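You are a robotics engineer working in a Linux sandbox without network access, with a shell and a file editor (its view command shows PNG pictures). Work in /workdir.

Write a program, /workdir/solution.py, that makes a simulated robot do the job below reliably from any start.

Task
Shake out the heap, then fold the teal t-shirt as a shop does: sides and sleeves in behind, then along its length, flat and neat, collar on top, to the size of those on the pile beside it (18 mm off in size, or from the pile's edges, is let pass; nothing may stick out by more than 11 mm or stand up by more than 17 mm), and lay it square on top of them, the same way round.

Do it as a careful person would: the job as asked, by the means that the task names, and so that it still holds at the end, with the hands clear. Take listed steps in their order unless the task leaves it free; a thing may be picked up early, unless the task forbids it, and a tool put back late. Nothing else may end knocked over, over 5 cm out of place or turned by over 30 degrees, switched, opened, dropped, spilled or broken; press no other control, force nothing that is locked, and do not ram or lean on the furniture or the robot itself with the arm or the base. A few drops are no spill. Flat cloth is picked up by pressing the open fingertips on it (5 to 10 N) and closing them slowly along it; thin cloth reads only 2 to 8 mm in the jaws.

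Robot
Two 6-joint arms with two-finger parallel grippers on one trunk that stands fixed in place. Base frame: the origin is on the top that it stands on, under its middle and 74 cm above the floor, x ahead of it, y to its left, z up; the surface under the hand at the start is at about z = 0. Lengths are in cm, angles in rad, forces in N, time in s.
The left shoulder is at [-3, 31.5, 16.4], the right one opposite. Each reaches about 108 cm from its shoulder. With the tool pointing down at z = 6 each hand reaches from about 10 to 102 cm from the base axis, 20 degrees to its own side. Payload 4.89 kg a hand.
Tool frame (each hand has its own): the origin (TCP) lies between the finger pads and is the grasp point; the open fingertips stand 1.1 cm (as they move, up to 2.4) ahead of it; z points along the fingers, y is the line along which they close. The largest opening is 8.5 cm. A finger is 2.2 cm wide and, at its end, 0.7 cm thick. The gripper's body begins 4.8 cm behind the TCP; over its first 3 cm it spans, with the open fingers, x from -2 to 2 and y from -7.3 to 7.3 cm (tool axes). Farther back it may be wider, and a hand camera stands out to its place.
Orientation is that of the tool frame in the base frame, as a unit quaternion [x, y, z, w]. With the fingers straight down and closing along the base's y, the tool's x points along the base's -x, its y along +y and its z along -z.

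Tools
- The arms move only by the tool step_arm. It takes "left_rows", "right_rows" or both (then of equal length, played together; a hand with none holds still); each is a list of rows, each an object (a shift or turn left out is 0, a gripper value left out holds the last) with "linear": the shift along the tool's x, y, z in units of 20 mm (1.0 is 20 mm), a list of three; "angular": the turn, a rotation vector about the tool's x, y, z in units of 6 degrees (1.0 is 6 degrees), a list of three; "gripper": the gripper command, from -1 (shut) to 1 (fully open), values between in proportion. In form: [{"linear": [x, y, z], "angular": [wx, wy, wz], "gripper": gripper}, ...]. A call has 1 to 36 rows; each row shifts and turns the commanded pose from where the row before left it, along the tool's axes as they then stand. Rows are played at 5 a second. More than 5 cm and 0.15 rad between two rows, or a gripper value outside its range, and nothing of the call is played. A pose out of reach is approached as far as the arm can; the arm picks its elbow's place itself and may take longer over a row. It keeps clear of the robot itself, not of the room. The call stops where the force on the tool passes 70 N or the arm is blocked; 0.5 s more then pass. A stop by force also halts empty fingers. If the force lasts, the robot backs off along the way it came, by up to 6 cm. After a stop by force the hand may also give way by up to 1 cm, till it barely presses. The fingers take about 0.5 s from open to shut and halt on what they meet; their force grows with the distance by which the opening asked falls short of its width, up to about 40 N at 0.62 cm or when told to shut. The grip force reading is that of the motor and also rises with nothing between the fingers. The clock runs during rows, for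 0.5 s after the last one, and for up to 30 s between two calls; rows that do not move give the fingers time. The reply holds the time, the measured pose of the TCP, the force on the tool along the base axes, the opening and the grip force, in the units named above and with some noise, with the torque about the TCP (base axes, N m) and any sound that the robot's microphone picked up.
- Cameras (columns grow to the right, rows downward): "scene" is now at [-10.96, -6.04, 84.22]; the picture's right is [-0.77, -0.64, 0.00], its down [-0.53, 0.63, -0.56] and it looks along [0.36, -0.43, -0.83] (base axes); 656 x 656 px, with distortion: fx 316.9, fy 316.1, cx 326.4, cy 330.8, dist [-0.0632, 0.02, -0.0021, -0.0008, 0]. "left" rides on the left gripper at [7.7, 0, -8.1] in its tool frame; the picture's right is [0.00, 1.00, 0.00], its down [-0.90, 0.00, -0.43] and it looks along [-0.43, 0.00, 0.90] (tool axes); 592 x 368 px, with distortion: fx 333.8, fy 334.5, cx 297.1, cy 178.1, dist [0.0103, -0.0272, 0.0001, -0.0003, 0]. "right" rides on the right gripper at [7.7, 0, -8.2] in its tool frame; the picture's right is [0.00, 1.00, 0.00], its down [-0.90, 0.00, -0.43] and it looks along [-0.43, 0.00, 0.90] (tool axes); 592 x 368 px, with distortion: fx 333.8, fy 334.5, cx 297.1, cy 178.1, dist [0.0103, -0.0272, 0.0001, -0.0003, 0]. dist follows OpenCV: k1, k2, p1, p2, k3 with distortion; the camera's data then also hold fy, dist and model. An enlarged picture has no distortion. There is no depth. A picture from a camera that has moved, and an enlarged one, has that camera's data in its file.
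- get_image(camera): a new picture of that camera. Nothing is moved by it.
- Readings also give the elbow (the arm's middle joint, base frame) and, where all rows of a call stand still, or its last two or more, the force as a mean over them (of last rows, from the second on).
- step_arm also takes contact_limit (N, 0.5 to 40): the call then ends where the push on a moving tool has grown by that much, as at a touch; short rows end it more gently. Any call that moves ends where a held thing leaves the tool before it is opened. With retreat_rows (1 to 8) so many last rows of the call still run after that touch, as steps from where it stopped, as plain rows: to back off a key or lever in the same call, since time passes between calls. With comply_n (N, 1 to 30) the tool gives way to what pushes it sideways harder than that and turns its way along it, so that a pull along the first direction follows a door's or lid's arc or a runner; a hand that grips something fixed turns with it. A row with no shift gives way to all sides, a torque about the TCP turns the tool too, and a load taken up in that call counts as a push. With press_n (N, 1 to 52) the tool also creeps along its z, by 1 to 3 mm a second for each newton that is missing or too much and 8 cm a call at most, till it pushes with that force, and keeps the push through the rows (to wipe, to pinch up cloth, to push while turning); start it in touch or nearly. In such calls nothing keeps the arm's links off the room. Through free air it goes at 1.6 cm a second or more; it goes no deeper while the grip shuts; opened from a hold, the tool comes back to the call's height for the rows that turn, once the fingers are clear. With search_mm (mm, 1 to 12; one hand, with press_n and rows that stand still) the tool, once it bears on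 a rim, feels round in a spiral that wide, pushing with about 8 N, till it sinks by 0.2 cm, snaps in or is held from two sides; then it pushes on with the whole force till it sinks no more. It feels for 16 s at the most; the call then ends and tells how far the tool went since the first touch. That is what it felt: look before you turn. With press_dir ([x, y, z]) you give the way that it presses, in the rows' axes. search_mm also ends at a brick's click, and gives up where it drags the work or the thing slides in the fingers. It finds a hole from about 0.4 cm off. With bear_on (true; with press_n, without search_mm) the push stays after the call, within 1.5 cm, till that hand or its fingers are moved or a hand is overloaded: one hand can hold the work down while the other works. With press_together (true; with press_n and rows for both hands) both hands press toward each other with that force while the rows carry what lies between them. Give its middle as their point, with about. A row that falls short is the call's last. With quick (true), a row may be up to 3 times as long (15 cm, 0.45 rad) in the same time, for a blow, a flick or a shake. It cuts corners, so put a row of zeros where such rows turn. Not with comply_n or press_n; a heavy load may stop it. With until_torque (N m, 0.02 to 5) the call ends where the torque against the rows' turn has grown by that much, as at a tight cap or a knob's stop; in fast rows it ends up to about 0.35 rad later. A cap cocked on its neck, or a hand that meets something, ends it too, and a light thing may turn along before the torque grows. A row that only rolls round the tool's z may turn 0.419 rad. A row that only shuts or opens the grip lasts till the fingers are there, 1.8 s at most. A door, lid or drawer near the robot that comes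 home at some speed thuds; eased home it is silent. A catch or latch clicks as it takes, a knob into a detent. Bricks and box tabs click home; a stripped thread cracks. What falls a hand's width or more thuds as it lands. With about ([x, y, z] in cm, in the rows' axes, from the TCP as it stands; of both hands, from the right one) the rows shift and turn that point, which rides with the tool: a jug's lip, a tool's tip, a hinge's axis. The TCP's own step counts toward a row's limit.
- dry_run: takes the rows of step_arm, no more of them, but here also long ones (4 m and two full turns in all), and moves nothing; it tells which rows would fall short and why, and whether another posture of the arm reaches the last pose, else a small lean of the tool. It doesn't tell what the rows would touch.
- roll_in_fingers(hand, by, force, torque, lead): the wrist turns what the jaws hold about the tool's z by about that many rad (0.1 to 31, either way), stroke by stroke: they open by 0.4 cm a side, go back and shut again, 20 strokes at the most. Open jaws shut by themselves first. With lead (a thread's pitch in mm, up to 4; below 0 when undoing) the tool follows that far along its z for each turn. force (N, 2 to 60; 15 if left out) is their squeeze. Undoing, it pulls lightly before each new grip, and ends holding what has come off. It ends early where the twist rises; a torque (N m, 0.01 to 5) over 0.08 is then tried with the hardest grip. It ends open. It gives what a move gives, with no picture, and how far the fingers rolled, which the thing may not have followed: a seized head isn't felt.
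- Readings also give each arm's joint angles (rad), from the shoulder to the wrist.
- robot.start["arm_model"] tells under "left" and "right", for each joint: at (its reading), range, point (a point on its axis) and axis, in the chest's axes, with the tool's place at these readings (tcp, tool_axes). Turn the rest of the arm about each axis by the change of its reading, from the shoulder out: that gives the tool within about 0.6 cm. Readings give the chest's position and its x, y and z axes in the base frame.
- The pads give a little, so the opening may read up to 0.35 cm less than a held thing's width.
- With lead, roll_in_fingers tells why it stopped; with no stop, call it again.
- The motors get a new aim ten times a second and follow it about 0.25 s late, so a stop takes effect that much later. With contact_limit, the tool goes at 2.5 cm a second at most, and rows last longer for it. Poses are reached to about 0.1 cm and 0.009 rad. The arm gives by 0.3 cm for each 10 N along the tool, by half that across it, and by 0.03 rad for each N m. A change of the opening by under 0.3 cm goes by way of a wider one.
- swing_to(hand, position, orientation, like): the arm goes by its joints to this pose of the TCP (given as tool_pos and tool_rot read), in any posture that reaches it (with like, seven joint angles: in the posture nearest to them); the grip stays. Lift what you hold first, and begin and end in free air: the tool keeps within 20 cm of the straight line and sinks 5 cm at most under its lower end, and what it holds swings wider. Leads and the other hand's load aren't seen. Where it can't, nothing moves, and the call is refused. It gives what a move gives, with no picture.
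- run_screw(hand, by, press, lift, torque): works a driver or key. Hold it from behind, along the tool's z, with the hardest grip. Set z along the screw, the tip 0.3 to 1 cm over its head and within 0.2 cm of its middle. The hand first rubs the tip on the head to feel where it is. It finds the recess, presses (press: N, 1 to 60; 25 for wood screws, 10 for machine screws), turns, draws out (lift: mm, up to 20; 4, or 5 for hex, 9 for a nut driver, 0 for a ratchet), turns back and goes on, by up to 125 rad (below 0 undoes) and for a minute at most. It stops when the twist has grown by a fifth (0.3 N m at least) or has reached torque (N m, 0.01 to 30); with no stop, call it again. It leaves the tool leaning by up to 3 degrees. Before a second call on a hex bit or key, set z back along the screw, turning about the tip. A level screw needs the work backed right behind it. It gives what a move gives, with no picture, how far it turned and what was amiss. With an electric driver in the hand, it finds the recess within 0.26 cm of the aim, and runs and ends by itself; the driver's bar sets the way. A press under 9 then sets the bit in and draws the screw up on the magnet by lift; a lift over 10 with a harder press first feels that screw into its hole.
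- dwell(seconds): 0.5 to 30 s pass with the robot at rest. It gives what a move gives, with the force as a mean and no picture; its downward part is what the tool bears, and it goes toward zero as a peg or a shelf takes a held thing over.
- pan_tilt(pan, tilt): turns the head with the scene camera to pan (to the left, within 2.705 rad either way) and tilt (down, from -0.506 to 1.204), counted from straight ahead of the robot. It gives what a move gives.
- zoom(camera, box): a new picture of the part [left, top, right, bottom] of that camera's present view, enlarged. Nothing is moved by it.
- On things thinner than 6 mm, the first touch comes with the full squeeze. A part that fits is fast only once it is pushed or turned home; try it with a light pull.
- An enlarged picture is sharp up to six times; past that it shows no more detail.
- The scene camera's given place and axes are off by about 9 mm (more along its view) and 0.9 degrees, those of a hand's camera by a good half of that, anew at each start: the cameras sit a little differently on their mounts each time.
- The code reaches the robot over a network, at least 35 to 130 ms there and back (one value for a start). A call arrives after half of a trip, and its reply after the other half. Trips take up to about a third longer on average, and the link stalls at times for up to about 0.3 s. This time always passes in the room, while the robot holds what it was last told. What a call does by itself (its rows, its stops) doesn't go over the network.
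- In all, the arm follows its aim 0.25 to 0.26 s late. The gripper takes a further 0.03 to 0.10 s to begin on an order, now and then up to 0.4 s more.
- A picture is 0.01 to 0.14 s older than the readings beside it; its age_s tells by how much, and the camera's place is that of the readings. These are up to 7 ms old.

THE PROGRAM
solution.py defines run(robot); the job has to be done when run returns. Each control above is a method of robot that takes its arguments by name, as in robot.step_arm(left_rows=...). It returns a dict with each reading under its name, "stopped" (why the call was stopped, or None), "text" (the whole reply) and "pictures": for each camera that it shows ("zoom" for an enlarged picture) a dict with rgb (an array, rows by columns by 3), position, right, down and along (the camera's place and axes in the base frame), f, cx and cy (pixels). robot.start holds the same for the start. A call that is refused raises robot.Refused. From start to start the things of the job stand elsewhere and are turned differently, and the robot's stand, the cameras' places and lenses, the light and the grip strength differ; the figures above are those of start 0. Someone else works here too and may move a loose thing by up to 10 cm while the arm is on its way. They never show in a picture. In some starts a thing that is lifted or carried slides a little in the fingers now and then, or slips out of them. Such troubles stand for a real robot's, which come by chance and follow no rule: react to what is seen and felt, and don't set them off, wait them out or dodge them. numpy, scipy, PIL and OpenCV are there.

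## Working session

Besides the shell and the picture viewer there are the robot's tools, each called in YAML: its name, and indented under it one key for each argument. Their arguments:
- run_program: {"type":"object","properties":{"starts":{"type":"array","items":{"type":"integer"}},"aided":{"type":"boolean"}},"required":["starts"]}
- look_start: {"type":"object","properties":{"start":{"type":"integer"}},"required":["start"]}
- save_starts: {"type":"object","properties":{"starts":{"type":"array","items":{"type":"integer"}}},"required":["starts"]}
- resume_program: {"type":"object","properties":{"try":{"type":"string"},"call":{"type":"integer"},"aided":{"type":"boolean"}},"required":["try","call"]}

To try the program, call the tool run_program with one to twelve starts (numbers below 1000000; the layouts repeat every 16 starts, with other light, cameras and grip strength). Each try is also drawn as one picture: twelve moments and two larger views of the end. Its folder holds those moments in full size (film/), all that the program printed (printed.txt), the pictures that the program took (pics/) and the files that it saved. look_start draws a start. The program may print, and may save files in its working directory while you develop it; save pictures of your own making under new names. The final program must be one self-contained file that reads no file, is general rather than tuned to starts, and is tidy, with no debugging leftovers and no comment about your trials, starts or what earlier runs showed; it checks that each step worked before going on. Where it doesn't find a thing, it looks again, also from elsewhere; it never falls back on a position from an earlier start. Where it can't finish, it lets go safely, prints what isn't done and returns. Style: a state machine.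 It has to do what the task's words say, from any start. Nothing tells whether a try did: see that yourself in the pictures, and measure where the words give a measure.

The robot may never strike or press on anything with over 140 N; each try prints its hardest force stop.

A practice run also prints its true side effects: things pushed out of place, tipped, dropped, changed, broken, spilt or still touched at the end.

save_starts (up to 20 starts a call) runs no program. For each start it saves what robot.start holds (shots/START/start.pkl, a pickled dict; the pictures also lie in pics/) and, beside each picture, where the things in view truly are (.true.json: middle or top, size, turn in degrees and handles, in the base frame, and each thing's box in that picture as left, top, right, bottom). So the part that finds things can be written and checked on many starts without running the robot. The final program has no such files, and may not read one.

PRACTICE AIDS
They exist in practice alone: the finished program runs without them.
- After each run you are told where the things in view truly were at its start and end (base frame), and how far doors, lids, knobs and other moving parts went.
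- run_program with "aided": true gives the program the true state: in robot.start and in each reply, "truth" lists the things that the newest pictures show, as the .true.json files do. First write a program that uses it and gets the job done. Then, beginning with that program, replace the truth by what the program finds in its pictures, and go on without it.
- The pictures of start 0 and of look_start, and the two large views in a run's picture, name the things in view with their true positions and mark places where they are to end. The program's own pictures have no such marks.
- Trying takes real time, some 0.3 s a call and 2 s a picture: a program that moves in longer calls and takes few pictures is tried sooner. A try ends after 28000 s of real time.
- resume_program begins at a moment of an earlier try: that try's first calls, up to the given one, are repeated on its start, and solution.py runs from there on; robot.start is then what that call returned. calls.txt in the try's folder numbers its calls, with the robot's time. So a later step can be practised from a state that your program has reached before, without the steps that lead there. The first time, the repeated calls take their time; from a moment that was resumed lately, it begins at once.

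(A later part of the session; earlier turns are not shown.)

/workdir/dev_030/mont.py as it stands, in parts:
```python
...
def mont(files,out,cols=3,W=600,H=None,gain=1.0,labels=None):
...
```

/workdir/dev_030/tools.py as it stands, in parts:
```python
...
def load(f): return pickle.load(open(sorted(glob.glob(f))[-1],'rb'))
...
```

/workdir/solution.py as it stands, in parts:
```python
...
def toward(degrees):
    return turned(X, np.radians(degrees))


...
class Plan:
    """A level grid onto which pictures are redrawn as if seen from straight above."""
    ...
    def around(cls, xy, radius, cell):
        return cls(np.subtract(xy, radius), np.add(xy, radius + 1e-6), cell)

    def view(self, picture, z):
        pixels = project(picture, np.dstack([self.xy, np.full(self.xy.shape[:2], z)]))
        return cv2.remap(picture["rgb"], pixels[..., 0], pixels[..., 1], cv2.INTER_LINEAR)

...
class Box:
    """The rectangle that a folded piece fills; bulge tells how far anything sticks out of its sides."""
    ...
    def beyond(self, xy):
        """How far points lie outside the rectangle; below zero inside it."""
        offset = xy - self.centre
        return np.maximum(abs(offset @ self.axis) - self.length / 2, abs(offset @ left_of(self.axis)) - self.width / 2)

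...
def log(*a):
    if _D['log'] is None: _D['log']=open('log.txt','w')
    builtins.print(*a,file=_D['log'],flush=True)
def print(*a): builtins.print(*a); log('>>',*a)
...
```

```bash
cd /workdir && for d in runs/031_*; do echo "$d $(grep -m1 '>>   pile:' $d/log.txt | cut -c1-70) $(grep -m1 'table ends' $d/log.txt | cut -c6-)"; grep '  T measure' $d/log.txt | grep -i 'teal\|t-sh' | sed -E 's/.*measure//' | cut -c1-10,11-200 | awk '{print "     ",$0}' | cut -c1-170 | head -3; done; ls runs/031_start76 | head -100 | tr '\n' ' '
```

```text
runs/031_start107 >>   pile: 21.5 x 24.6 at (1.7, -22.1) heading 14, bulge 0.3 table ends at x 62.6 and y -50.8
runs/031_start170 >>   pile: 20.9 x 23.9 at (-1.7, -21.3) heading 4, bulge 0.3 table ends at x 62.9 and y -52.0
runs/031_start171 >>   pile: 21.3 x 24.3 at (1.5, -20.5) heading 13, bulge 0.3 table ends at x 63.2 and y -52.2
       teal t-shirt [46.1,0.5,1.4] [[58.2,11.7,1.1],[35.4,9.8,1.1],[38.0,-11.1,0.5],[60.2,-7.1,0.9]] 4.0
       teal t-shirt [46.1,0.5,1.4] [[58.2,11.7,1.1],[35.4,9.8,1.1],[38.0,-11.1,0.5],[60.2,-7.1,0.9]] 4.0
       teal t-shirt [19.4,-4.0,5.4] [[33.3,5.9,4.9],[9.5,5.9,5.2],[9.4,-14.8,6.1],[33.1,-12.7,3.7]] 7.8
runs/031_start76 >>   pile: 22.3 x 25.3 at (11.1, -76.5) heading -4, bulge 0.3 table ends at x 72.6 and y -99.8
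       teal t-shirt [52.5,0.8,1.3] [[64.6,11.1,1.2],[42.4,11.9,2.0],[43.8,-10.6,1.2],[64.0,-9.4,1.0]] 5.8
       teal t-shirt [52.5,0.8,1.3] [[64.6,11.1,1.2],[42.4,11.9,2.0],[43.8,-10.6,1.2],[64.0,-9.4,1.0]] 5.8
       teal t-shirt [52.5,0.8,1.3] [[64.6,11.1,1.2],[42.4,11.9,2.0],[43.8,-10.6,1.2],[64.0,-9.4,1.0]] 5.8
runs/031_start77 >>   pile: 21.3 x 23.9 at (17.7, -61.1) heading 7, bulge 0.2 table ends at x 72.8 and y -81.5
       teal t-shirt [51.2,0.3,1.3] [[41.6,11.2,1.5],[40.4,-9.4,1.4],[63.3,-9.8,0.7],[63.5,9.5,0.4]] 3.9
       teal t-shirt [51.2,0.3,1.3] [[41.6,11.2,1.5],[40.4,-9.4,1.4],[63.3,-9.8,0.7],[63.5,9.5,0.4]] 3.9
       teal t-shirt [23.6,2.0,5.3] [[14.5,13.9,5.5],[12.7,-7.3,4.4],[36.2,-8.5,4.9],[37.2,10.6,5.3]] 7.4
runs/031_start78 >>   pile: 21.6 x 24.1 at (16.5, -71.8) heading 13, bulge 0.3 table ends at x 73.1 and y -90.5
       teal t-shirt [50.6,1.3,1.2] [[62.8,12.1,1.1],[40.6,12.1,0.8],[40.3,-9.3,2.8],[62.5,-9.1,0.9]] 3.4
       teal t-shirt [50.6,1.3,1.2] [[62.8,12.1,1.1],[40.6,12.1,0.8],[40.3,-9.3,2.8],[62.5,-9.1,0.9]] 3.4
       teal t-shirt [50.6,1.3,1.2] [[62.8,12.1,1.1],[40.6,12.1,0.8],[40.3,-9.3,2.8],[62.5,-9.1,0.9]] 3.4
runs/031_start79 >>   pile: 21.1 x 23.8 at (18.9, -72.4) heading 1, bulge 0.3 table ends at x 73.1 and y -92.0
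       teal t-shirt [50.3,2.5,1.4] [[62.1,13.4,0.2],[39.5,11.5,2.1],[41.4,-9.5,1.7],[63.1,-6.8,0.7]] 4.9
       teal t-shirt [50.3,2.5,1.4] [[62.1,13.4,0.2],[39.5,11.5,2.1],[41.4,-9.5,1.7],[63.1,-6.8,0.7]] 4.9
       teal t-shirt [24.0,-0.3,5.3] [[37.6,10.0,3.8],[12.4,8.2,5.2],[14.1,-11.2,5.1],[37.5,-10.0,3.5]] 8.0
runs/031_start80 >>   pile: 21.4 x 24.2 at (20.0, -65.5) heading -2, bulge 0.3 table ends at x 72.6 and y -90.0
       teal t-shirt [51.4,-1.0,1.4] [[41.6,10.3,2.3],[40.3,-11.1,1.8],[63.5,-10.9,0.2],[62.8,9.1,1.0]] 3.8
       teal t-shirt [51.4,-1.0,1.4] [[41.6,10.3,2.3],[40.3,-11.1,1.8],[63.5,-10.9,0.2],[62.8,9.1,1.0]] 3.8
       teal t-shirt [51.4,-1.0,1.4] [[41.6,10.3,2.3],[40.3,-11.1,1.8],[63.5,-10.9,0.2],[62.8,9.1,1.0]] 3.8
runs/031_start81 >>   pile: 21.9 x 24.5 at (18.5, -63.1) heading 9, bulge 0.2 table ends at x 67.2 and y -85.2
       teal t-shirt [52.3,1.9,1.3] [[64.2,13.5,0.2],[42.1,12.7,1.9],[42.1,-9.5,1.9],[63.9,-7.8,0.4]] 4.7
       teal t-shirt [52.3,1.9,1.3] [[64.2,13.5,0.2],[42.1,12.7,1.9],[42.1,-9.5,1.9],[63.9,-7.8,0.4]] 4.7
       teal t-shirt [52.3,1.9,1.3] [[64.2,13.5,0.2],[42.1,12.7,1.9],[42.1,-9.5,1.9],[63.9,-7.8,0.4]] 4.7
runs/031_start82 >>   pile: 21.1 x 23.7 at (18.1, -66.0) heading 14, bulge 0.2 table ends at x 73.2 and y -86.2
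       teal t-shirt [53.9,1.5,1.4] [[65.8,10.2,0.2],[43.3,11.2,2.7],[43.5,-9.8,1.6],[65.5,-6.1,0.2]] 4.4
       teal t-shirt [53.9,1.5,1.4] [[65.8,10.2,0.2],[43.3,11.2,2.7],[43.5,-9.8,1.6],[65.5,-6.1,0.2]] 4.4
       teal t-shirt [25.9,-1.2,5.4] [[38.7,8.0,5.1],[14.6,8.4,6.1],[16.2,-12.4,4.9],[39.1,-8.4,5.5]] 8.1
runs/031_start83 >>   pile: 20.9 x 23.7 at (23.6, -64.0) heading -6, bulge 0.3 table ends at x 72.9 and y -99.8
       teal t-shirt [50.2,1.7,1.5] [[62.9,11.9,0.6],[40.4,11.5,1.4],[40.1,-8.5,1.7],[63.3,-7.7,0.3]] 5.0
       teal t-shirt [50.2,1.7,1.5] [[62.9,11.9,0.6],[40.4,11.5,1.4],[40.1,-8.5,1.7],[63.3,-7.7,0.3]] 5.0
       teal t-shirt [23.7,0.1,5.3] [[13.3,9.8,4.9],[12.8,-9.4,5.3],[36.9,-10.3,3.0],[38.4,9.3,3.4]] 7.7
runs/031_start84 >>   pile: 21.2 x 24.0 at (6.6, -75.7) heading -10, bulge 0.4 table ends at x 67.4 and y -95.2
       teal t-shirt [51.4,0.6,1.4] [[62.3,11.5,0.2],[40.2,10.2,1.0],[41.6,-10.0,2.7],[63.5,-7.5,0.2]] 3.9
       teal t-shirt [51.4,0.6,1.4] [[62.3,11.5,0.2],[40.2,10.2,1.0],[41.6,-10.0,2.7],[63.5,-7.5,0.2]] 3.9
       teal t-shirt [51.4,0.6,1.4] [[62.3,11.5,0.2],[40.2,10.2,1.0],[41.6,-10.0,2.7],[63.5,-7.5,0.2]] 3.9
001_survey_l.jpg 001_survey_l.pkl 002_survey_r.jpg 002_survey_r.pkl 003_views_s.jpg 003_views_s.pkl 004_side_view_r.jpg 004_side_view_r.pkl 005_side_view_r.jpg 005_side_view_r.pkl 006_above_r.jpg 006_above_r.pkl 007_views_s.jpg 007_views_s.pkl 008_above_r.jpg 008_above_r.pkl 009_aim_r.jpg 009_aim_r.pkl 010_overview_s.jpg 010_overview_s.pkl 011_aim_l.jpg 011_aim_l.pkl 012_overview_s.jpg 012_overview_s.pkl 013_aim_r.jpg 013_aim_r.pkl 014_spread_s.jpg 014_spread_s.pkl 015_inspect_s.jpg 015_inspect_s.pkl 016_aim_l.jpg 016_aim_l.pkl 017_aim_r.jpg 017_aim_r.pkl 018_spread_s.jpg 018_spread_s.pkl 019_inspect_s.jpg 019_inspect_s.pkl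 020_aim_l.jpg 020_aim_l.pkl 021_overview_s.jpg 021_overview_s.pkl 022_aim_r.jpg 022_aim_r.pkl 023_spread_s.jpg 023_spread_s.pkl 024_inspect_s.jpg 024_inspect_s.pkl 025_aim_l.jpg 025_aim_l.pkl 026_aim_r.jpg 026_aim_r.pkl 027_spread_s.jpg 027_spread_s.pkl 028_inspect_s.jpg 028_inspect_s.pkl 029_aim_l.jpg 029_aim_l.pkl 030_aim_r.jpg 030_aim_r.pkl 031_spread_s.jpg 031_spread_s.pkl 032_inspect_s.jpg 032_inspect_s.pkl 033_aim_r.jpg 033_aim_r.pkl 034_aim_l.jpg 034_aim_l.pkl 035_overview_s.jpg 035_overview_s.pkl 036_overview_s.jpg 036_overview_s.pkl 037_aim_l.jpg 037_aim_l.pkl 038_aim_r.jpg 038_aim_r.pkl 039_overview_s.jpg 039_overview_s.pkl 040_overview_s.jpg 040_overview_s.pkl 041_aim_l.jpg 041_aim_l.pkl 042_aim_r.jpg 042_aim_r.pkl 043_aim_l.jpg 043_aim_l.pkl 044_aim_r.jpg 044_aim_r.pkl 045_overview_s.jpg 045_overview_s.pkl 046_above_r.jpg 046_above_r.pkl 047_above_r.jpg 047_above_r.pkl 048_above_r.jpg 048_above_r.pkl 049_overview_s.jpg 049_overview_s.pkl 050_above_r.jpg 050_above_r.pkl 
```

```bash
cd /workdir && cat dev/mont.py; ls runs/031_*/*profile*.jpg; python3 dev/mont.py 3 600 1.3 $(ls runs/031_*/*profile*.jpg)
```

```text
import sys, cv2, numpy as np, os
def mont(files,out,cols=3,W=600,H=None,gain=1.0,labels=None):
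    ims=[]
    for k,f in enumerate(files):
        im=cv2.imread(f) if isinstance(f,str) else f
        if im is None: continue
        s=W/im.shape[1]
        if H: s=min(s,H/im.shape[0])
        im=cv2.resize(im,None,fx=s,fy=s,interpolation=cv2.INTER_AREA if s<1 else cv2.INTER_CUBIC)
        if gain!=1: im=np.clip(255*(im/255.)**(1/gain),0,255).astype(np.uint8)
        lab=labels[k] if labels else (os.path.basename(f)[:-4] if isinstance(f,str) else str(k))
        cv2.putText(im,lab,(4,14),0,0.45,(0,255,255),1); ims.append(im)
    rows=[]
    for r in range(0,len(ims),cols):
        g=ims[r:r+cols]; h=max(i.shape[0] for i in g)
        row=np.zeros((h,W*min(cols,len(ims)),3),np.uint8)
        for k,i in enumerate(g): row[:i.shape[0],k*W:k*W+i.shape[1]]=i[:,:W]
        rows.append(row)
    cv2.imwrite(out,np.vstack(rows))
if __name__=='__main__':
    cols,W,gain=int(sys.argv[1]),int(sys.argv[2]),float(sys.argv[3])
    mont(sys.argv[4:],'/workdir/pics/m.png',cols,W,gain=gain)
runs/031_start171/055_profile_l.jpg
runs/031_start76/063_profile_l.jpg
runs/031_start77/064_profile_l.jpg
runs/031_start78/063_profile_l.jpg
runs/031_start79/048_profile_l.jpg
runs/031_start80/054_profile_l.jpg
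runs/031_start81/054_profile_l.jpg
runs/031_start82/046_profile_l.jpg
runs/031_start83/066_profile_l.jpg
runs/031_start84/062_profile_l.jpg
```

View /workdir/pics/m.png

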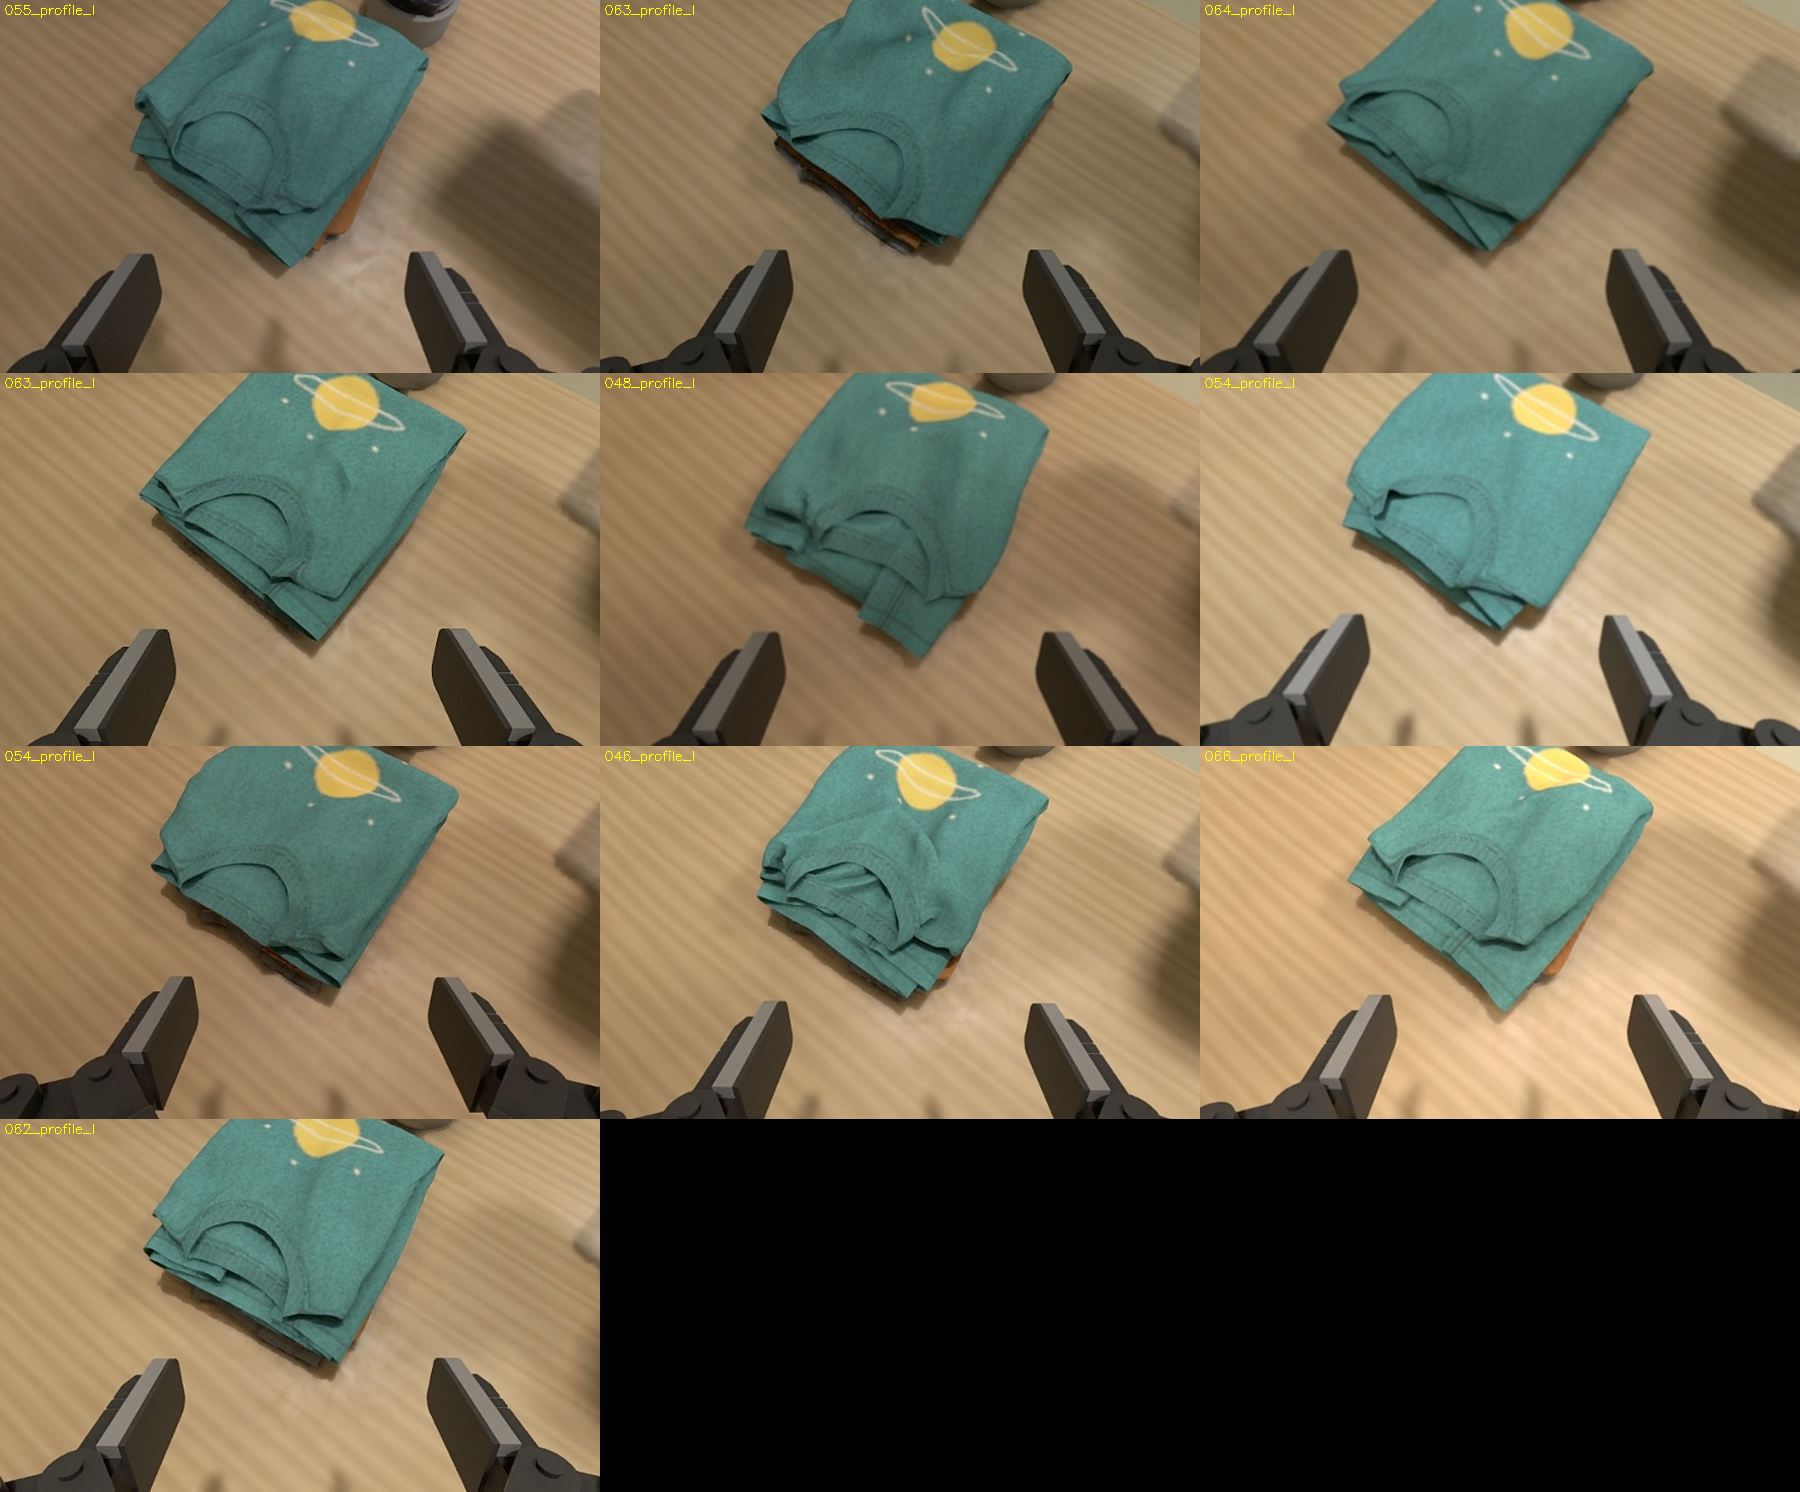

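```bash
cd /workdir && cat > dev/t9.py <<'E'
import sys,re,glob,pickle,numpy as np,cv2
sys.path.insert(0,'/workdir'); sys.path.insert(0,'/workdir/dev')
import solution as S
from mont import mont
run=sys.argv[1]; ims=[];labs=[]
for st in sys.argv[2:]:
    d='runs/%s_start%s/'%(run,st); L=open(d+'log.txt').read().split('\n')
    i=next(k for k,l in enumerate(L) if 'fold_length' in l and l.startswith('>>'))
    pics=[l.split()[1] for l in L[:i] if l.startswith('   pic') and l.split()[1].endswith('_s')][-5:]
    for n in (pics[0],pics[2],pics[3],pics[4]):
        p=pickle.load(open(d+n+'.pkl','rb'))
        pl=S.Plan((6,-30),(70,30),0.15); v=pl.view(p,0.8)[::-1,::-1,::-1].copy()
        t=[t for t in p['truth'] or [] if 'teal' in t['name']]
        ims.append(v); labs.append('%s %s top %s'%(st,n[:3],t[0].get('top_z') if t else '?'))
mont(ims,'pics/m.png',8,240,gain=1.3,labels=labs)
E
python3 dev/t9.py 031 76 79 82 83 81 80 77 78 84 171
```

```text
(no output)
```

View /workdir/pics/m.png

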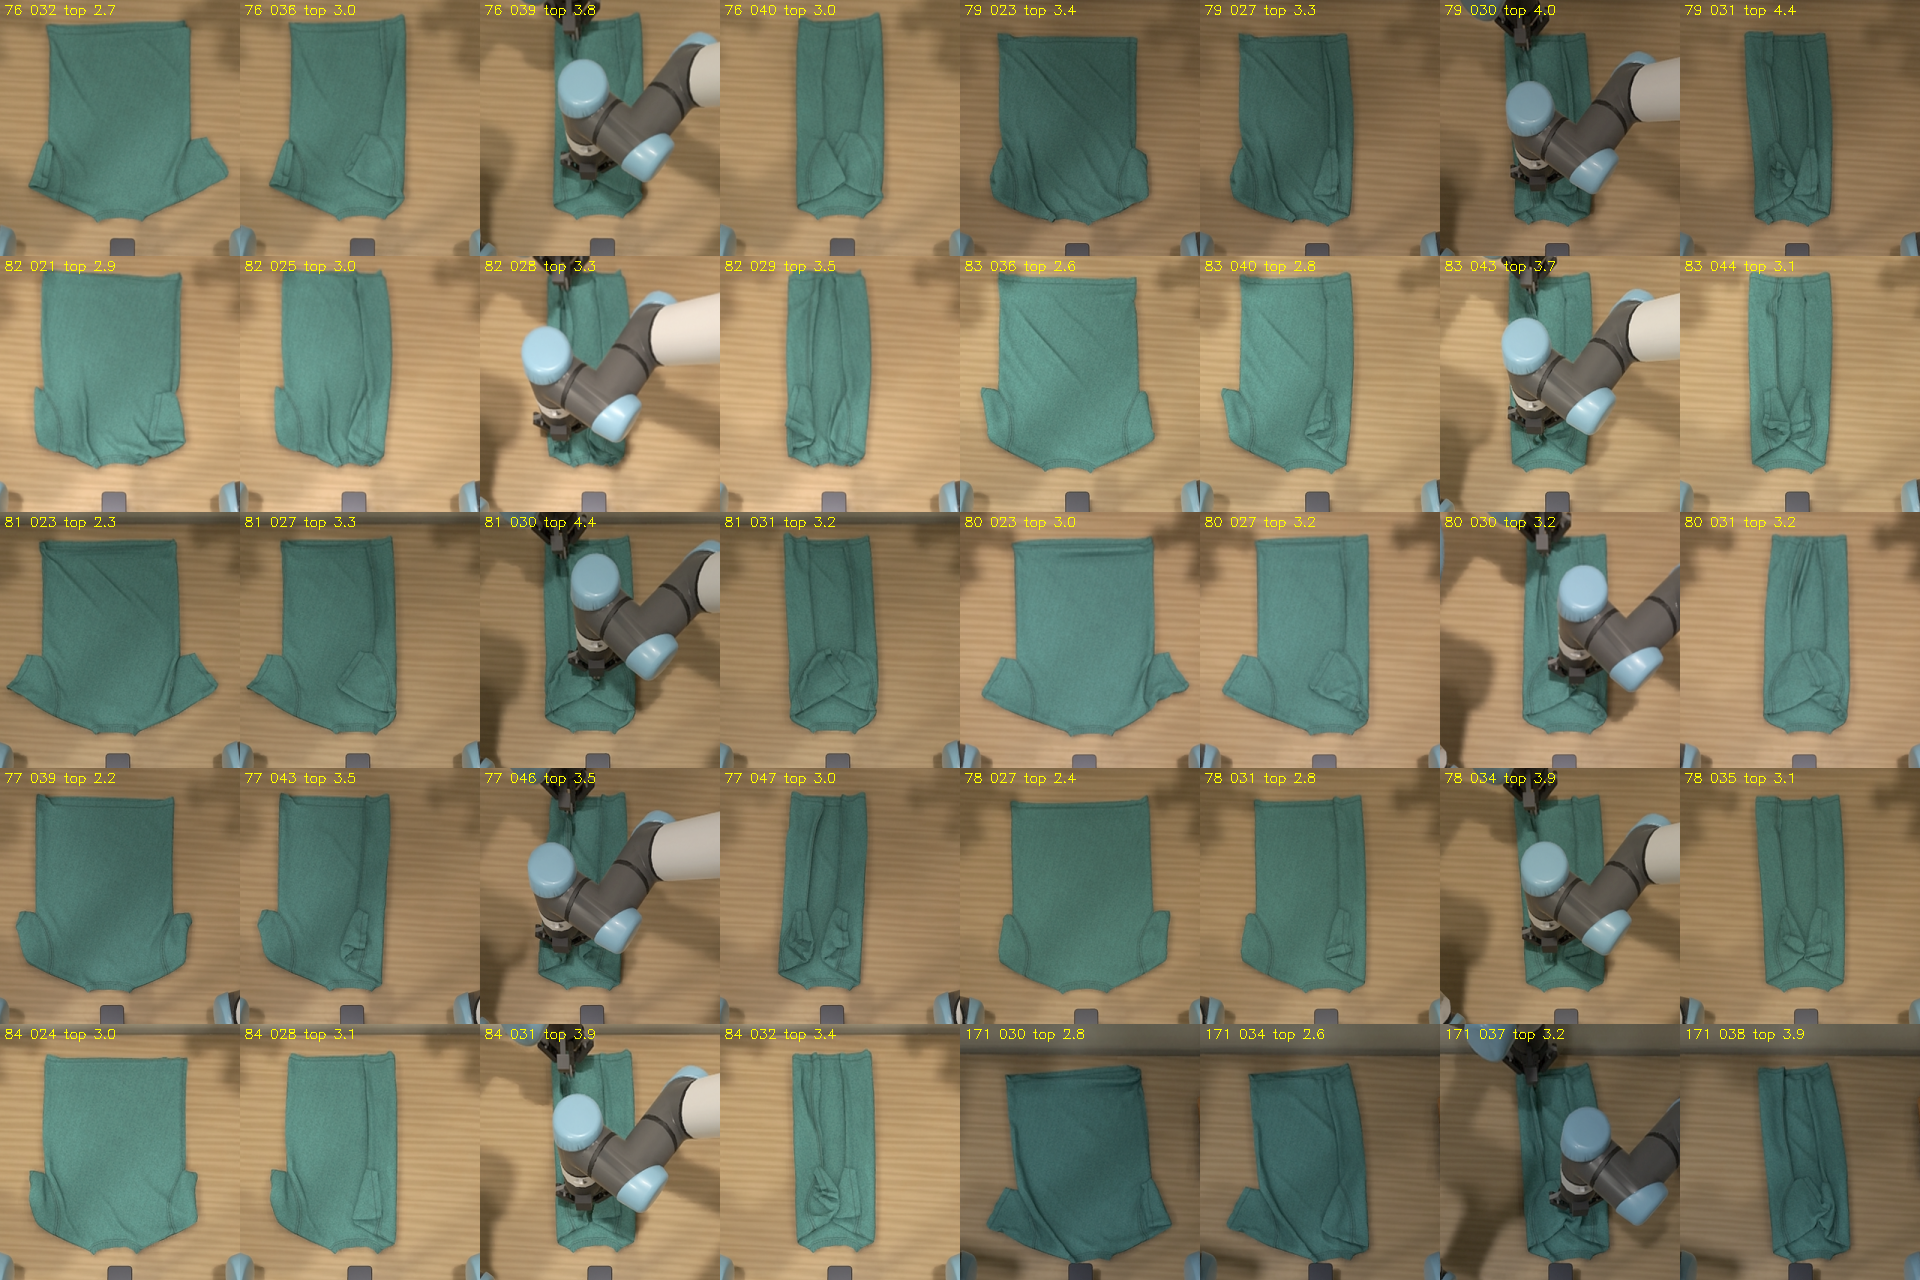

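```bash
cd /workdir && cat > dev/t10.py <<'E'
import sys,re,glob,pickle,numpy as np,cv2
sys.path.insert(0,'/workdir'); sys.path.insert(0,'/workdir/dev')
import solution as S
from solution import *
from mont import mont
import builtins; print=builtins.print
def relief(pictures, box, z):
    plan = Plan.around(box.centre, 16, 0.12)
    def grain(picture, z, shift=0*X):
        pl=Plan.around(box.centre+shift,16,0.12)
        shade = np.log(pl.view(picture, z).astype(np.float32).sum(-1) + 6)
        return cv2.GaussianBlur(shade, (0, 0), 0.8) - cv2.GaussianBlur(shade, (0, 0), 4)
    inside = box.beyond(plan.xy) < -1.2
    a,b=grain(pictures[0],z),grain(pictures[1],z)
    def norm(g): return g/np.sqrt(cv2.GaussianBlur(g*g,(0,0),5)+1e-6)
    a,b=norm(a),norm(b)
    shift,_=cv2.phaseCorrelate(a*inside,b*inside)
    shift=np.array(shift[::-1])*0.12
    hs=np.arange(-2.4,3.7,0.2)
    sc=np.array([cv2.GaussianBlur(norm(grain(pictures[0],z+h,-shift/2))*norm(grain(pictures[1],z+h,shift/2)),(0,0),5) for h in hs])
    h=hs[sc.argmax(0)]; q=sc.max(0)
    return h,q,inside,shift,plan
run=sys.argv[1]; ims=[];labs=[]
for st in sys.argv[2:]:
    d='runs/%s_start%s/'%(run,st); L=open(d+'log.txt').read().split('\n')
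    seen=set()
    for i,l in enumerate(L):
        key='table' if l.startswith('>>   folded shirt') else 'pile' if l.startswith('>>   on the pile') else None
        if not key or key in seen: continue
        seen.add(key)
        pics=[l.split()[1] for l in L[:i] if l.startswith('   pic')][-2:]
        P=[pickle.load(open(d+n+'.pkl','rb')) for n in pics]
        m=re.search(r'([\d.]+) x ([\d.]+) at \(([-\d.]+), ([-\d.]+)\) heading ([-\d]+)',l); w,ln,x,y,hd=map(float,m.groups())
        box=Box(np.array([x,y]),toward(hd),w,ln); z=2.3+4.1*(key=='pile')
        h,q,inside,shift,plan=relief(P,box,z)
        t=[t for t in P[1]['truth'] if 'teal' in t['name']][0]
        hm=cv2.medianBlur(h.astype(np.float32),5); med=np.median(hm[inside])
        print(st,key,'top %.1f'%(t['top_z']-4.1*(key=='pile')),'rise99 %.1f max %.1f'%(np.percentile(hm[inside],99)-med,hm[inside].max()-med),'q %.2f q5 %.2f'%(np.median(q[inside]),np.percentile(q[inside],3)),shift,np.round(np.linalg.norm(P[0]['position']-P[1]['position']),1))
        im=cv2.applyColorMap(np.clip((hm-med+2)*55,0,255).astype(np.uint8),cv2.COLORMAP_JET)*inside[...,None].astype(np.uint8)
        ims+= [plan.view(P[0],z)[::-1,::-1,::-1].copy(),im[::-1,::-1].copy()]; labs+=['%s %s %.1f'%(st,key,t['top_z']-4.1*(key=='pile')),'']
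mont(ims,'pics/m.png',8,230,labels=labs)
E
python3 dev/t10.py 031 76 79 82 83 81 80 77 78 84 171
```

```text
76 table top 5.8 rise99 3.6 max 3.6 q 0.76 q5 0.39 [ 0.54 -0.83] 6.1
76 pile top 4.7 rise99 3.6 max 3.6 q 0.75 q5 0.42 [ 0.57 -0.87] 5.7
79 table top 4.9 rise99 3.6 max 3.6 q 0.73 q5 0.35 [-0.52  0.96] 6.3
79 pile top 3.9 rise99 3.6 max 3.6 q 0.72 q5 0.36 [-0.54  0.86] 6.1
82 table top 4.4 rise99 3.6 max 3.6 q 0.74 q5 0.37 [-0.64  1.01] 6.3
82 pile top 4.0 rise99 3.6 max 3.6 q 0.68 q5 0.35 [-0.51  1.07] 6.1
83 table top 5.0 rise99 3.6 max 3.6 q 0.74 q5 0.40 [-0.04  0.75] 6.1
83 pile top 3.6 rise99 2.8 max 3.6 q 0.71 q5 0.34 [-0.    0.68] 5.9
81 table top 4.7 rise99 3.8 max 3.8 q 0.76 q5 0.42 [-0.09 -1.31] 6.4
81 pile top 3.5 rise99 3.8 max 3.8 q 0.73 q5 0.40 [ 0.   -1.37] 6.1
80 table top 3.8 rise99 3.8 max 3.8 q 0.76 q5 0.38 [ 0.13 -0.96] 6.3
80 pile top 3.4 rise99 3.6 max 3.6 q 0.67 q5 0.33 [ 0.18 -0.95] 6.3
77 table top 3.9 rise99 3.6 max 3.6 q 0.77 q5 0.35 [0.72 0.61] 6.3
77 pile top 3.3 rise99 3.6 max 3.6 q 0.71 q5 0.38 [0.7  0.53] 6.3
78 table top 3.4 rise99 3.6 max 3.6 q 0.71 q5 0.34 [0.04 0.58] 6.2
78 pile top 2.9 rise99 3.6 max 3.6 q 0.67 q5 0.32 [-0.    0.62] 6.4
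84 table top 3.9 rise99 3.6 max 3.6 q 0.74 q5 0.35 [ 0.15 -0.35] 6.3
84 pile top 3.2 rise99 3.6 max 3.6 q 0.71 q5 0.35 [ 0.22 -0.37] 6.3
171 table top 4.0 rise99 3.6 max 3.6 q 0.75 q5 0.37 [-0.71  0.82] 6.0
171 pile top 3.7 rise99 3.6 max 4.2 q 0.69 q5 0.29 [-0.53  0.99] 15.7
```

View /workdir/pics/m.png

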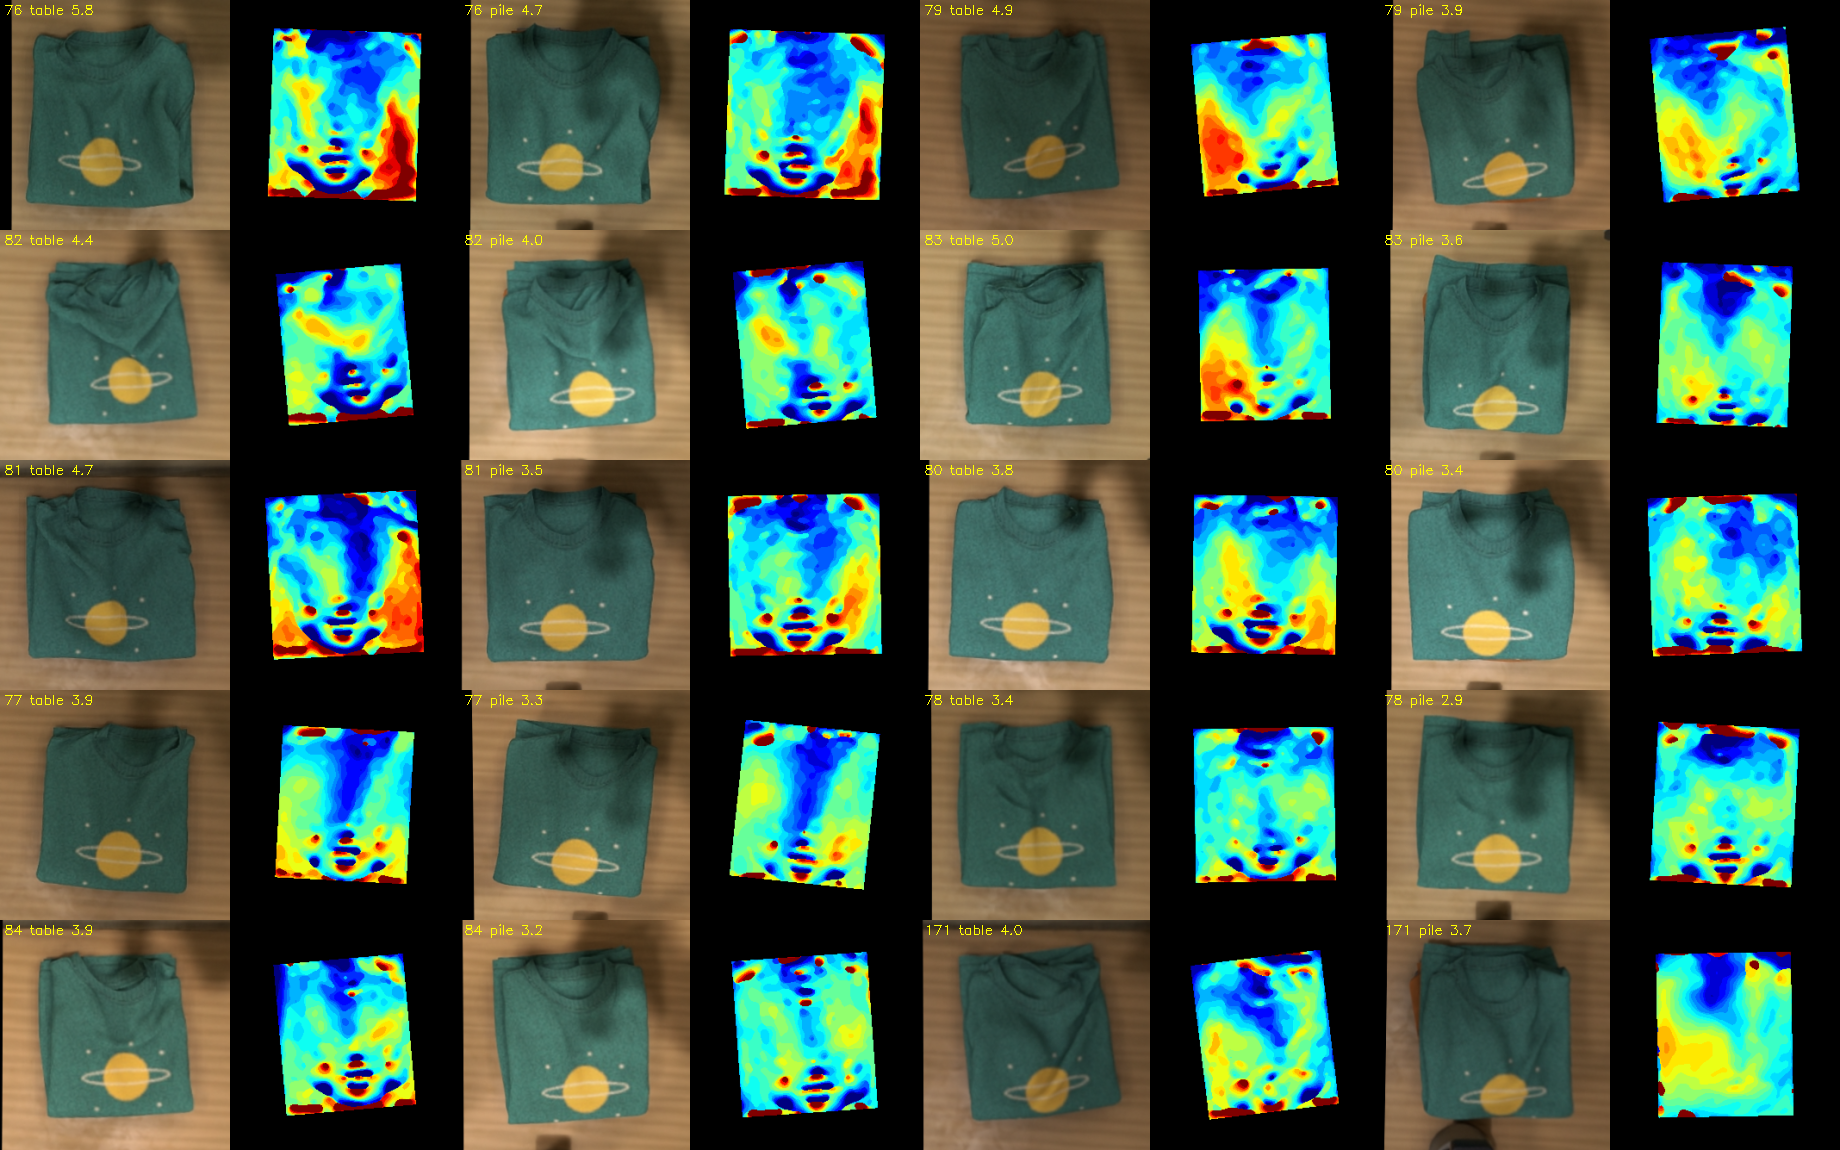

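```bash
cd /workdir && python3 - <<'E'
s=open('dev/t10.py').read()
s=s.replace("cv2.GaussianBlur(norm(grain(pictures[0],z+h,-shift/2))*norm(grain(pictures[1],z+h,shift/2)),(0,0),5)","-cv2.GaussianBlur((norm(grain(pictures[0],z+h,-shift/2))-norm(grain(pictures[1],z+h,shift/2)))**2,(0,0),5)")
s=s.replace("hs=np.arange(-2.4,3.7,0.2)","hs=np.arange(-2.4,3.7,0.1)")
s=s.replace("< -1.2","< -1.0")
open('dev/t10.py','w').write(s)
E
time python3 dev/t10.py 031 76 79 82 83 81 80 77 78 84 171
```

```text
76 table top 5.8 rise99 3.6 max 3.7 q -0.09 q5 -0.47 [ 0.54 -0.83] 6.1
76 pile top 4.7 rise99 2.4 max 3.7 q -0.11 q5 -0.68 [ 0.57 -0.87] 5.7
79 table top 4.9 rise99 2.0 max 3.6 q -0.11 q5 -0.51 [-0.52  0.96] 6.3
79 pile top 3.9 rise99 1.5 max 3.8 q -0.13 q5 -0.44 [-0.54  0.86] 6.1
82 table top 4.4 rise99 1.4 max 3.8 q -0.06 q5 -0.38 [-0.64  1.02] 6.3
82 pile top 4.0 rise99 1.5 max 3.7 q -0.13 q5 -0.46 [-0.52  1.07] 6.1
83 table top 5.0 rise99 1.8 max 3.6 q -0.07 q5 -0.42 [-0.04  0.75] 6.1
83 pile top 3.6 rise99 1.1 max 3.5 q -0.14 q5 -0.64 [-0.01  0.68] 5.9
81 table top 4.7 rise99 4.0 max 4.0 q -0.09 q5 -0.40 [-0.09 -1.31] 6.4
81 pile top 3.5 rise99 3.7 max 3.8 q -0.12 q5 -0.60 [-0.   -1.37] 6.1
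80 table top 3.8 rise99 3.5 max 3.8 q -0.10 q5 -0.78 [ 0.12 -0.95] 6.3
80 pile top 3.4 rise99 3.3 max 3.7 q -0.20 q5 -1.04 [ 0.17 -0.96] 6.3
77 table top 3.9 rise99 1.2 max 3.6 q -0.10 q5 -0.42 [0.72 0.6 ] 6.3
77 pile top 3.3 rise99 1.0 max 3.6 q -0.15 q5 -0.60 [0.7  0.53] 6.3
78 table top 3.4 rise99 1.0 max 3.7 q -0.10 q5 -0.46 [0.05 0.58] 6.2
78 pile top 2.9 rise99 1.4 max 3.7 q -0.14 q5 -0.68 [-0.    0.62] 6.4
84 table top 3.9 rise99 1.1 max 3.6 q -0.08 q5 -0.52 [ 0.14 -0.35] 6.3
84 pile top 3.2 rise99 0.9 max 3.8 q -0.10 q5 -0.76 [ 0.21 -0.36] 6.3
171 table top 4.0 rise99 1.0 max 1.2 q -0.06 q5 -0.32 [-0.71  0.83] 6.0
171 pile top 3.7 rise99 2.9 max 4.1 q -0.16 q5 -0.79 [-0.53  1.  ] 15.7
real	0m57.857s
user	0m55.317s
sys	0m2.211s
```

View /workdir/pics/m.png

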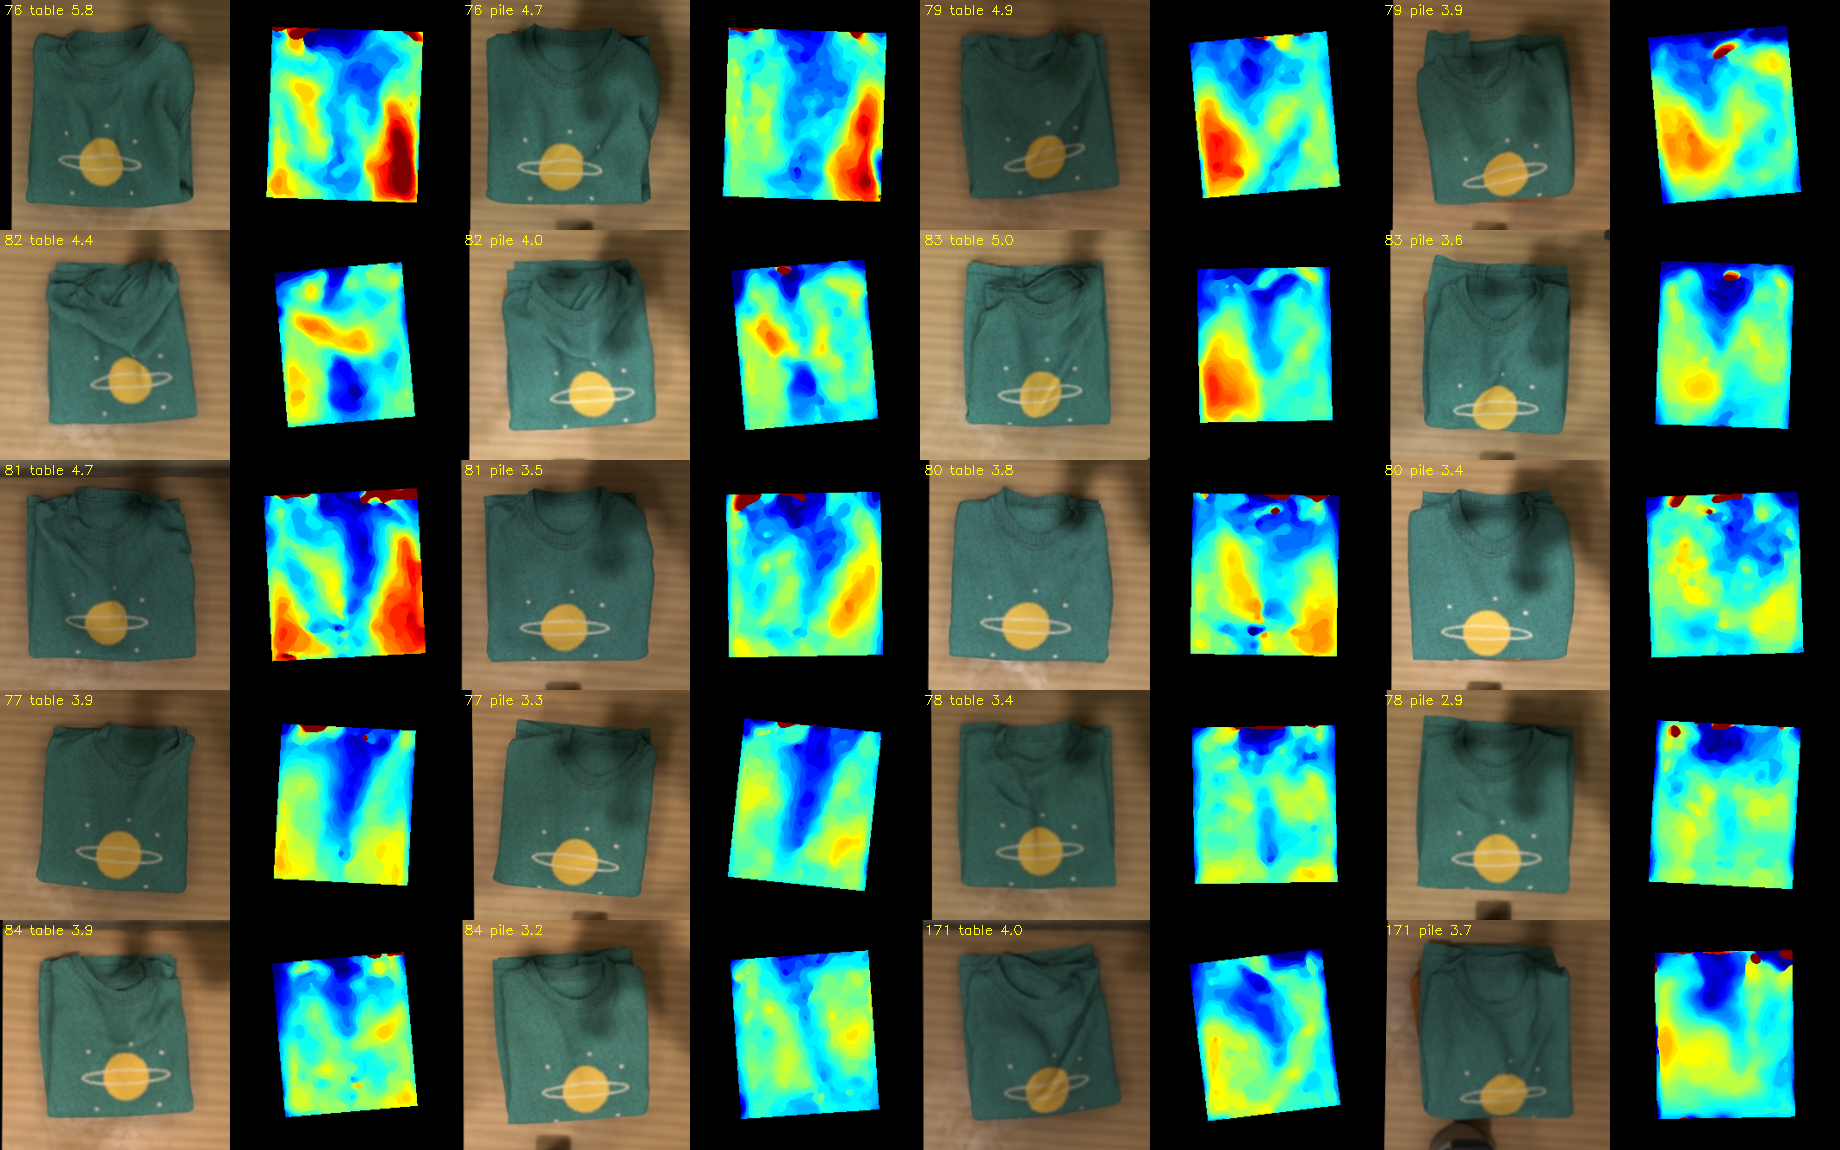

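```bash
cd /workdir && for d in runs/031_*; do echo "${d#runs/031_start}: $(grep -E '^>>   (pile|strip|folded shirt|on the pile):' $d/log.txt | head -8 | sed -E 's/^>>   (.)[a-z ]*: ([0-9.]+) x ([0-9.]+).*/\1\2x\3/' | tr '\n' ' ')"; done; python3 - <<'E'
import pickle,glob
for s in (76,83,81,170):
    p=pickle.load(open(sorted(glob.glob('/workdir/runs/031_start%d/*above*.pkl'%s))[0],'rb')); print(s,p['f'],p.get('fy'),p['position'])
E
```

```text
107: p21.5x24.6 p21.2x24.1 p21.2x24.1 
170: p20.9x23.9 p20.8x23.8 s19.4x48.3 s19.4x48.5 s19.4x48.3 s19.4x48.3 s19.4x48.3 s19.4x48.3 
171: p21.3x24.3 p21.2x24.1 s19.7x48.9 f20.6x24.0 p21.2x24.2 p21.2x24.4 o21.2x25.2 p21.2x24.3 
76: p22.3x25.3 s21.4x50.4 f23.0x25.8 p22.3x25.2 f23.0x25.9 p22.1x25.3 p22.0x25.2 o24.0x25.5 
77: p21.3x23.9 s20.0x48.8 f20.7x23.6 p21.3x23.9 p21.1x24.1 o21.2x24.2 p21.0x24.0 p20.9x23.9 
78: p21.6x24.1 s20.5x48.7 s20.8x47.5 f21.9x23.8 p21.6x24.2 f21.9x23.7 p21.2x24.6 p21.2x24.4 
79: p21.1x23.8 s20.0x48.5 f21.2x23.7 p21.1x23.9 p20.9x24.1 o21.4x25.3 p20.9x23.9 p20.9x23.8 
80: p21.4x24.2 s20.5x49.0 f22.4x24.4 p21.4x24.2 f22.4x24.4 p21.1x26.5 p21.1x24.4 o23.2x24.4 
81: p21.9x24.5 s21.8x49.7 f23.4x25.0 p21.9x24.5 f23.4x25.0 p21.6x24.8 p21.5x24.7 o23.5x24.7 
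82: p21.1x23.7 s20.3x48.5 f19.8x23.6 p21.1x23.7 p20.8x23.9 o20.6x24.3 p20.5x24.0 p20.5x24.0 
83: p20.9x23.7 s20.0x49.5 s20.1x48.3 f20.5x23.4 p20.8x23.7 p20.8x23.7 o20.6x24.8 p20.7x23.8 
84: p21.2x24.0 s19.8x49.4 s20.0x48.2 f20.5x23.5 p21.2x24.0 f20.5x23.6 p21.0x23.9 p21.0x24.4 
76 333.8 334.5 [ 10.66 -74.89  42.37]
83 333.8 334.5 [ 28.11 -59.    42.12]
81 333.8 334.5 [ 23.87 -57.06  42.6 ]
170 333.8 334.5 [ 9.57 -9.89 42.95]
```

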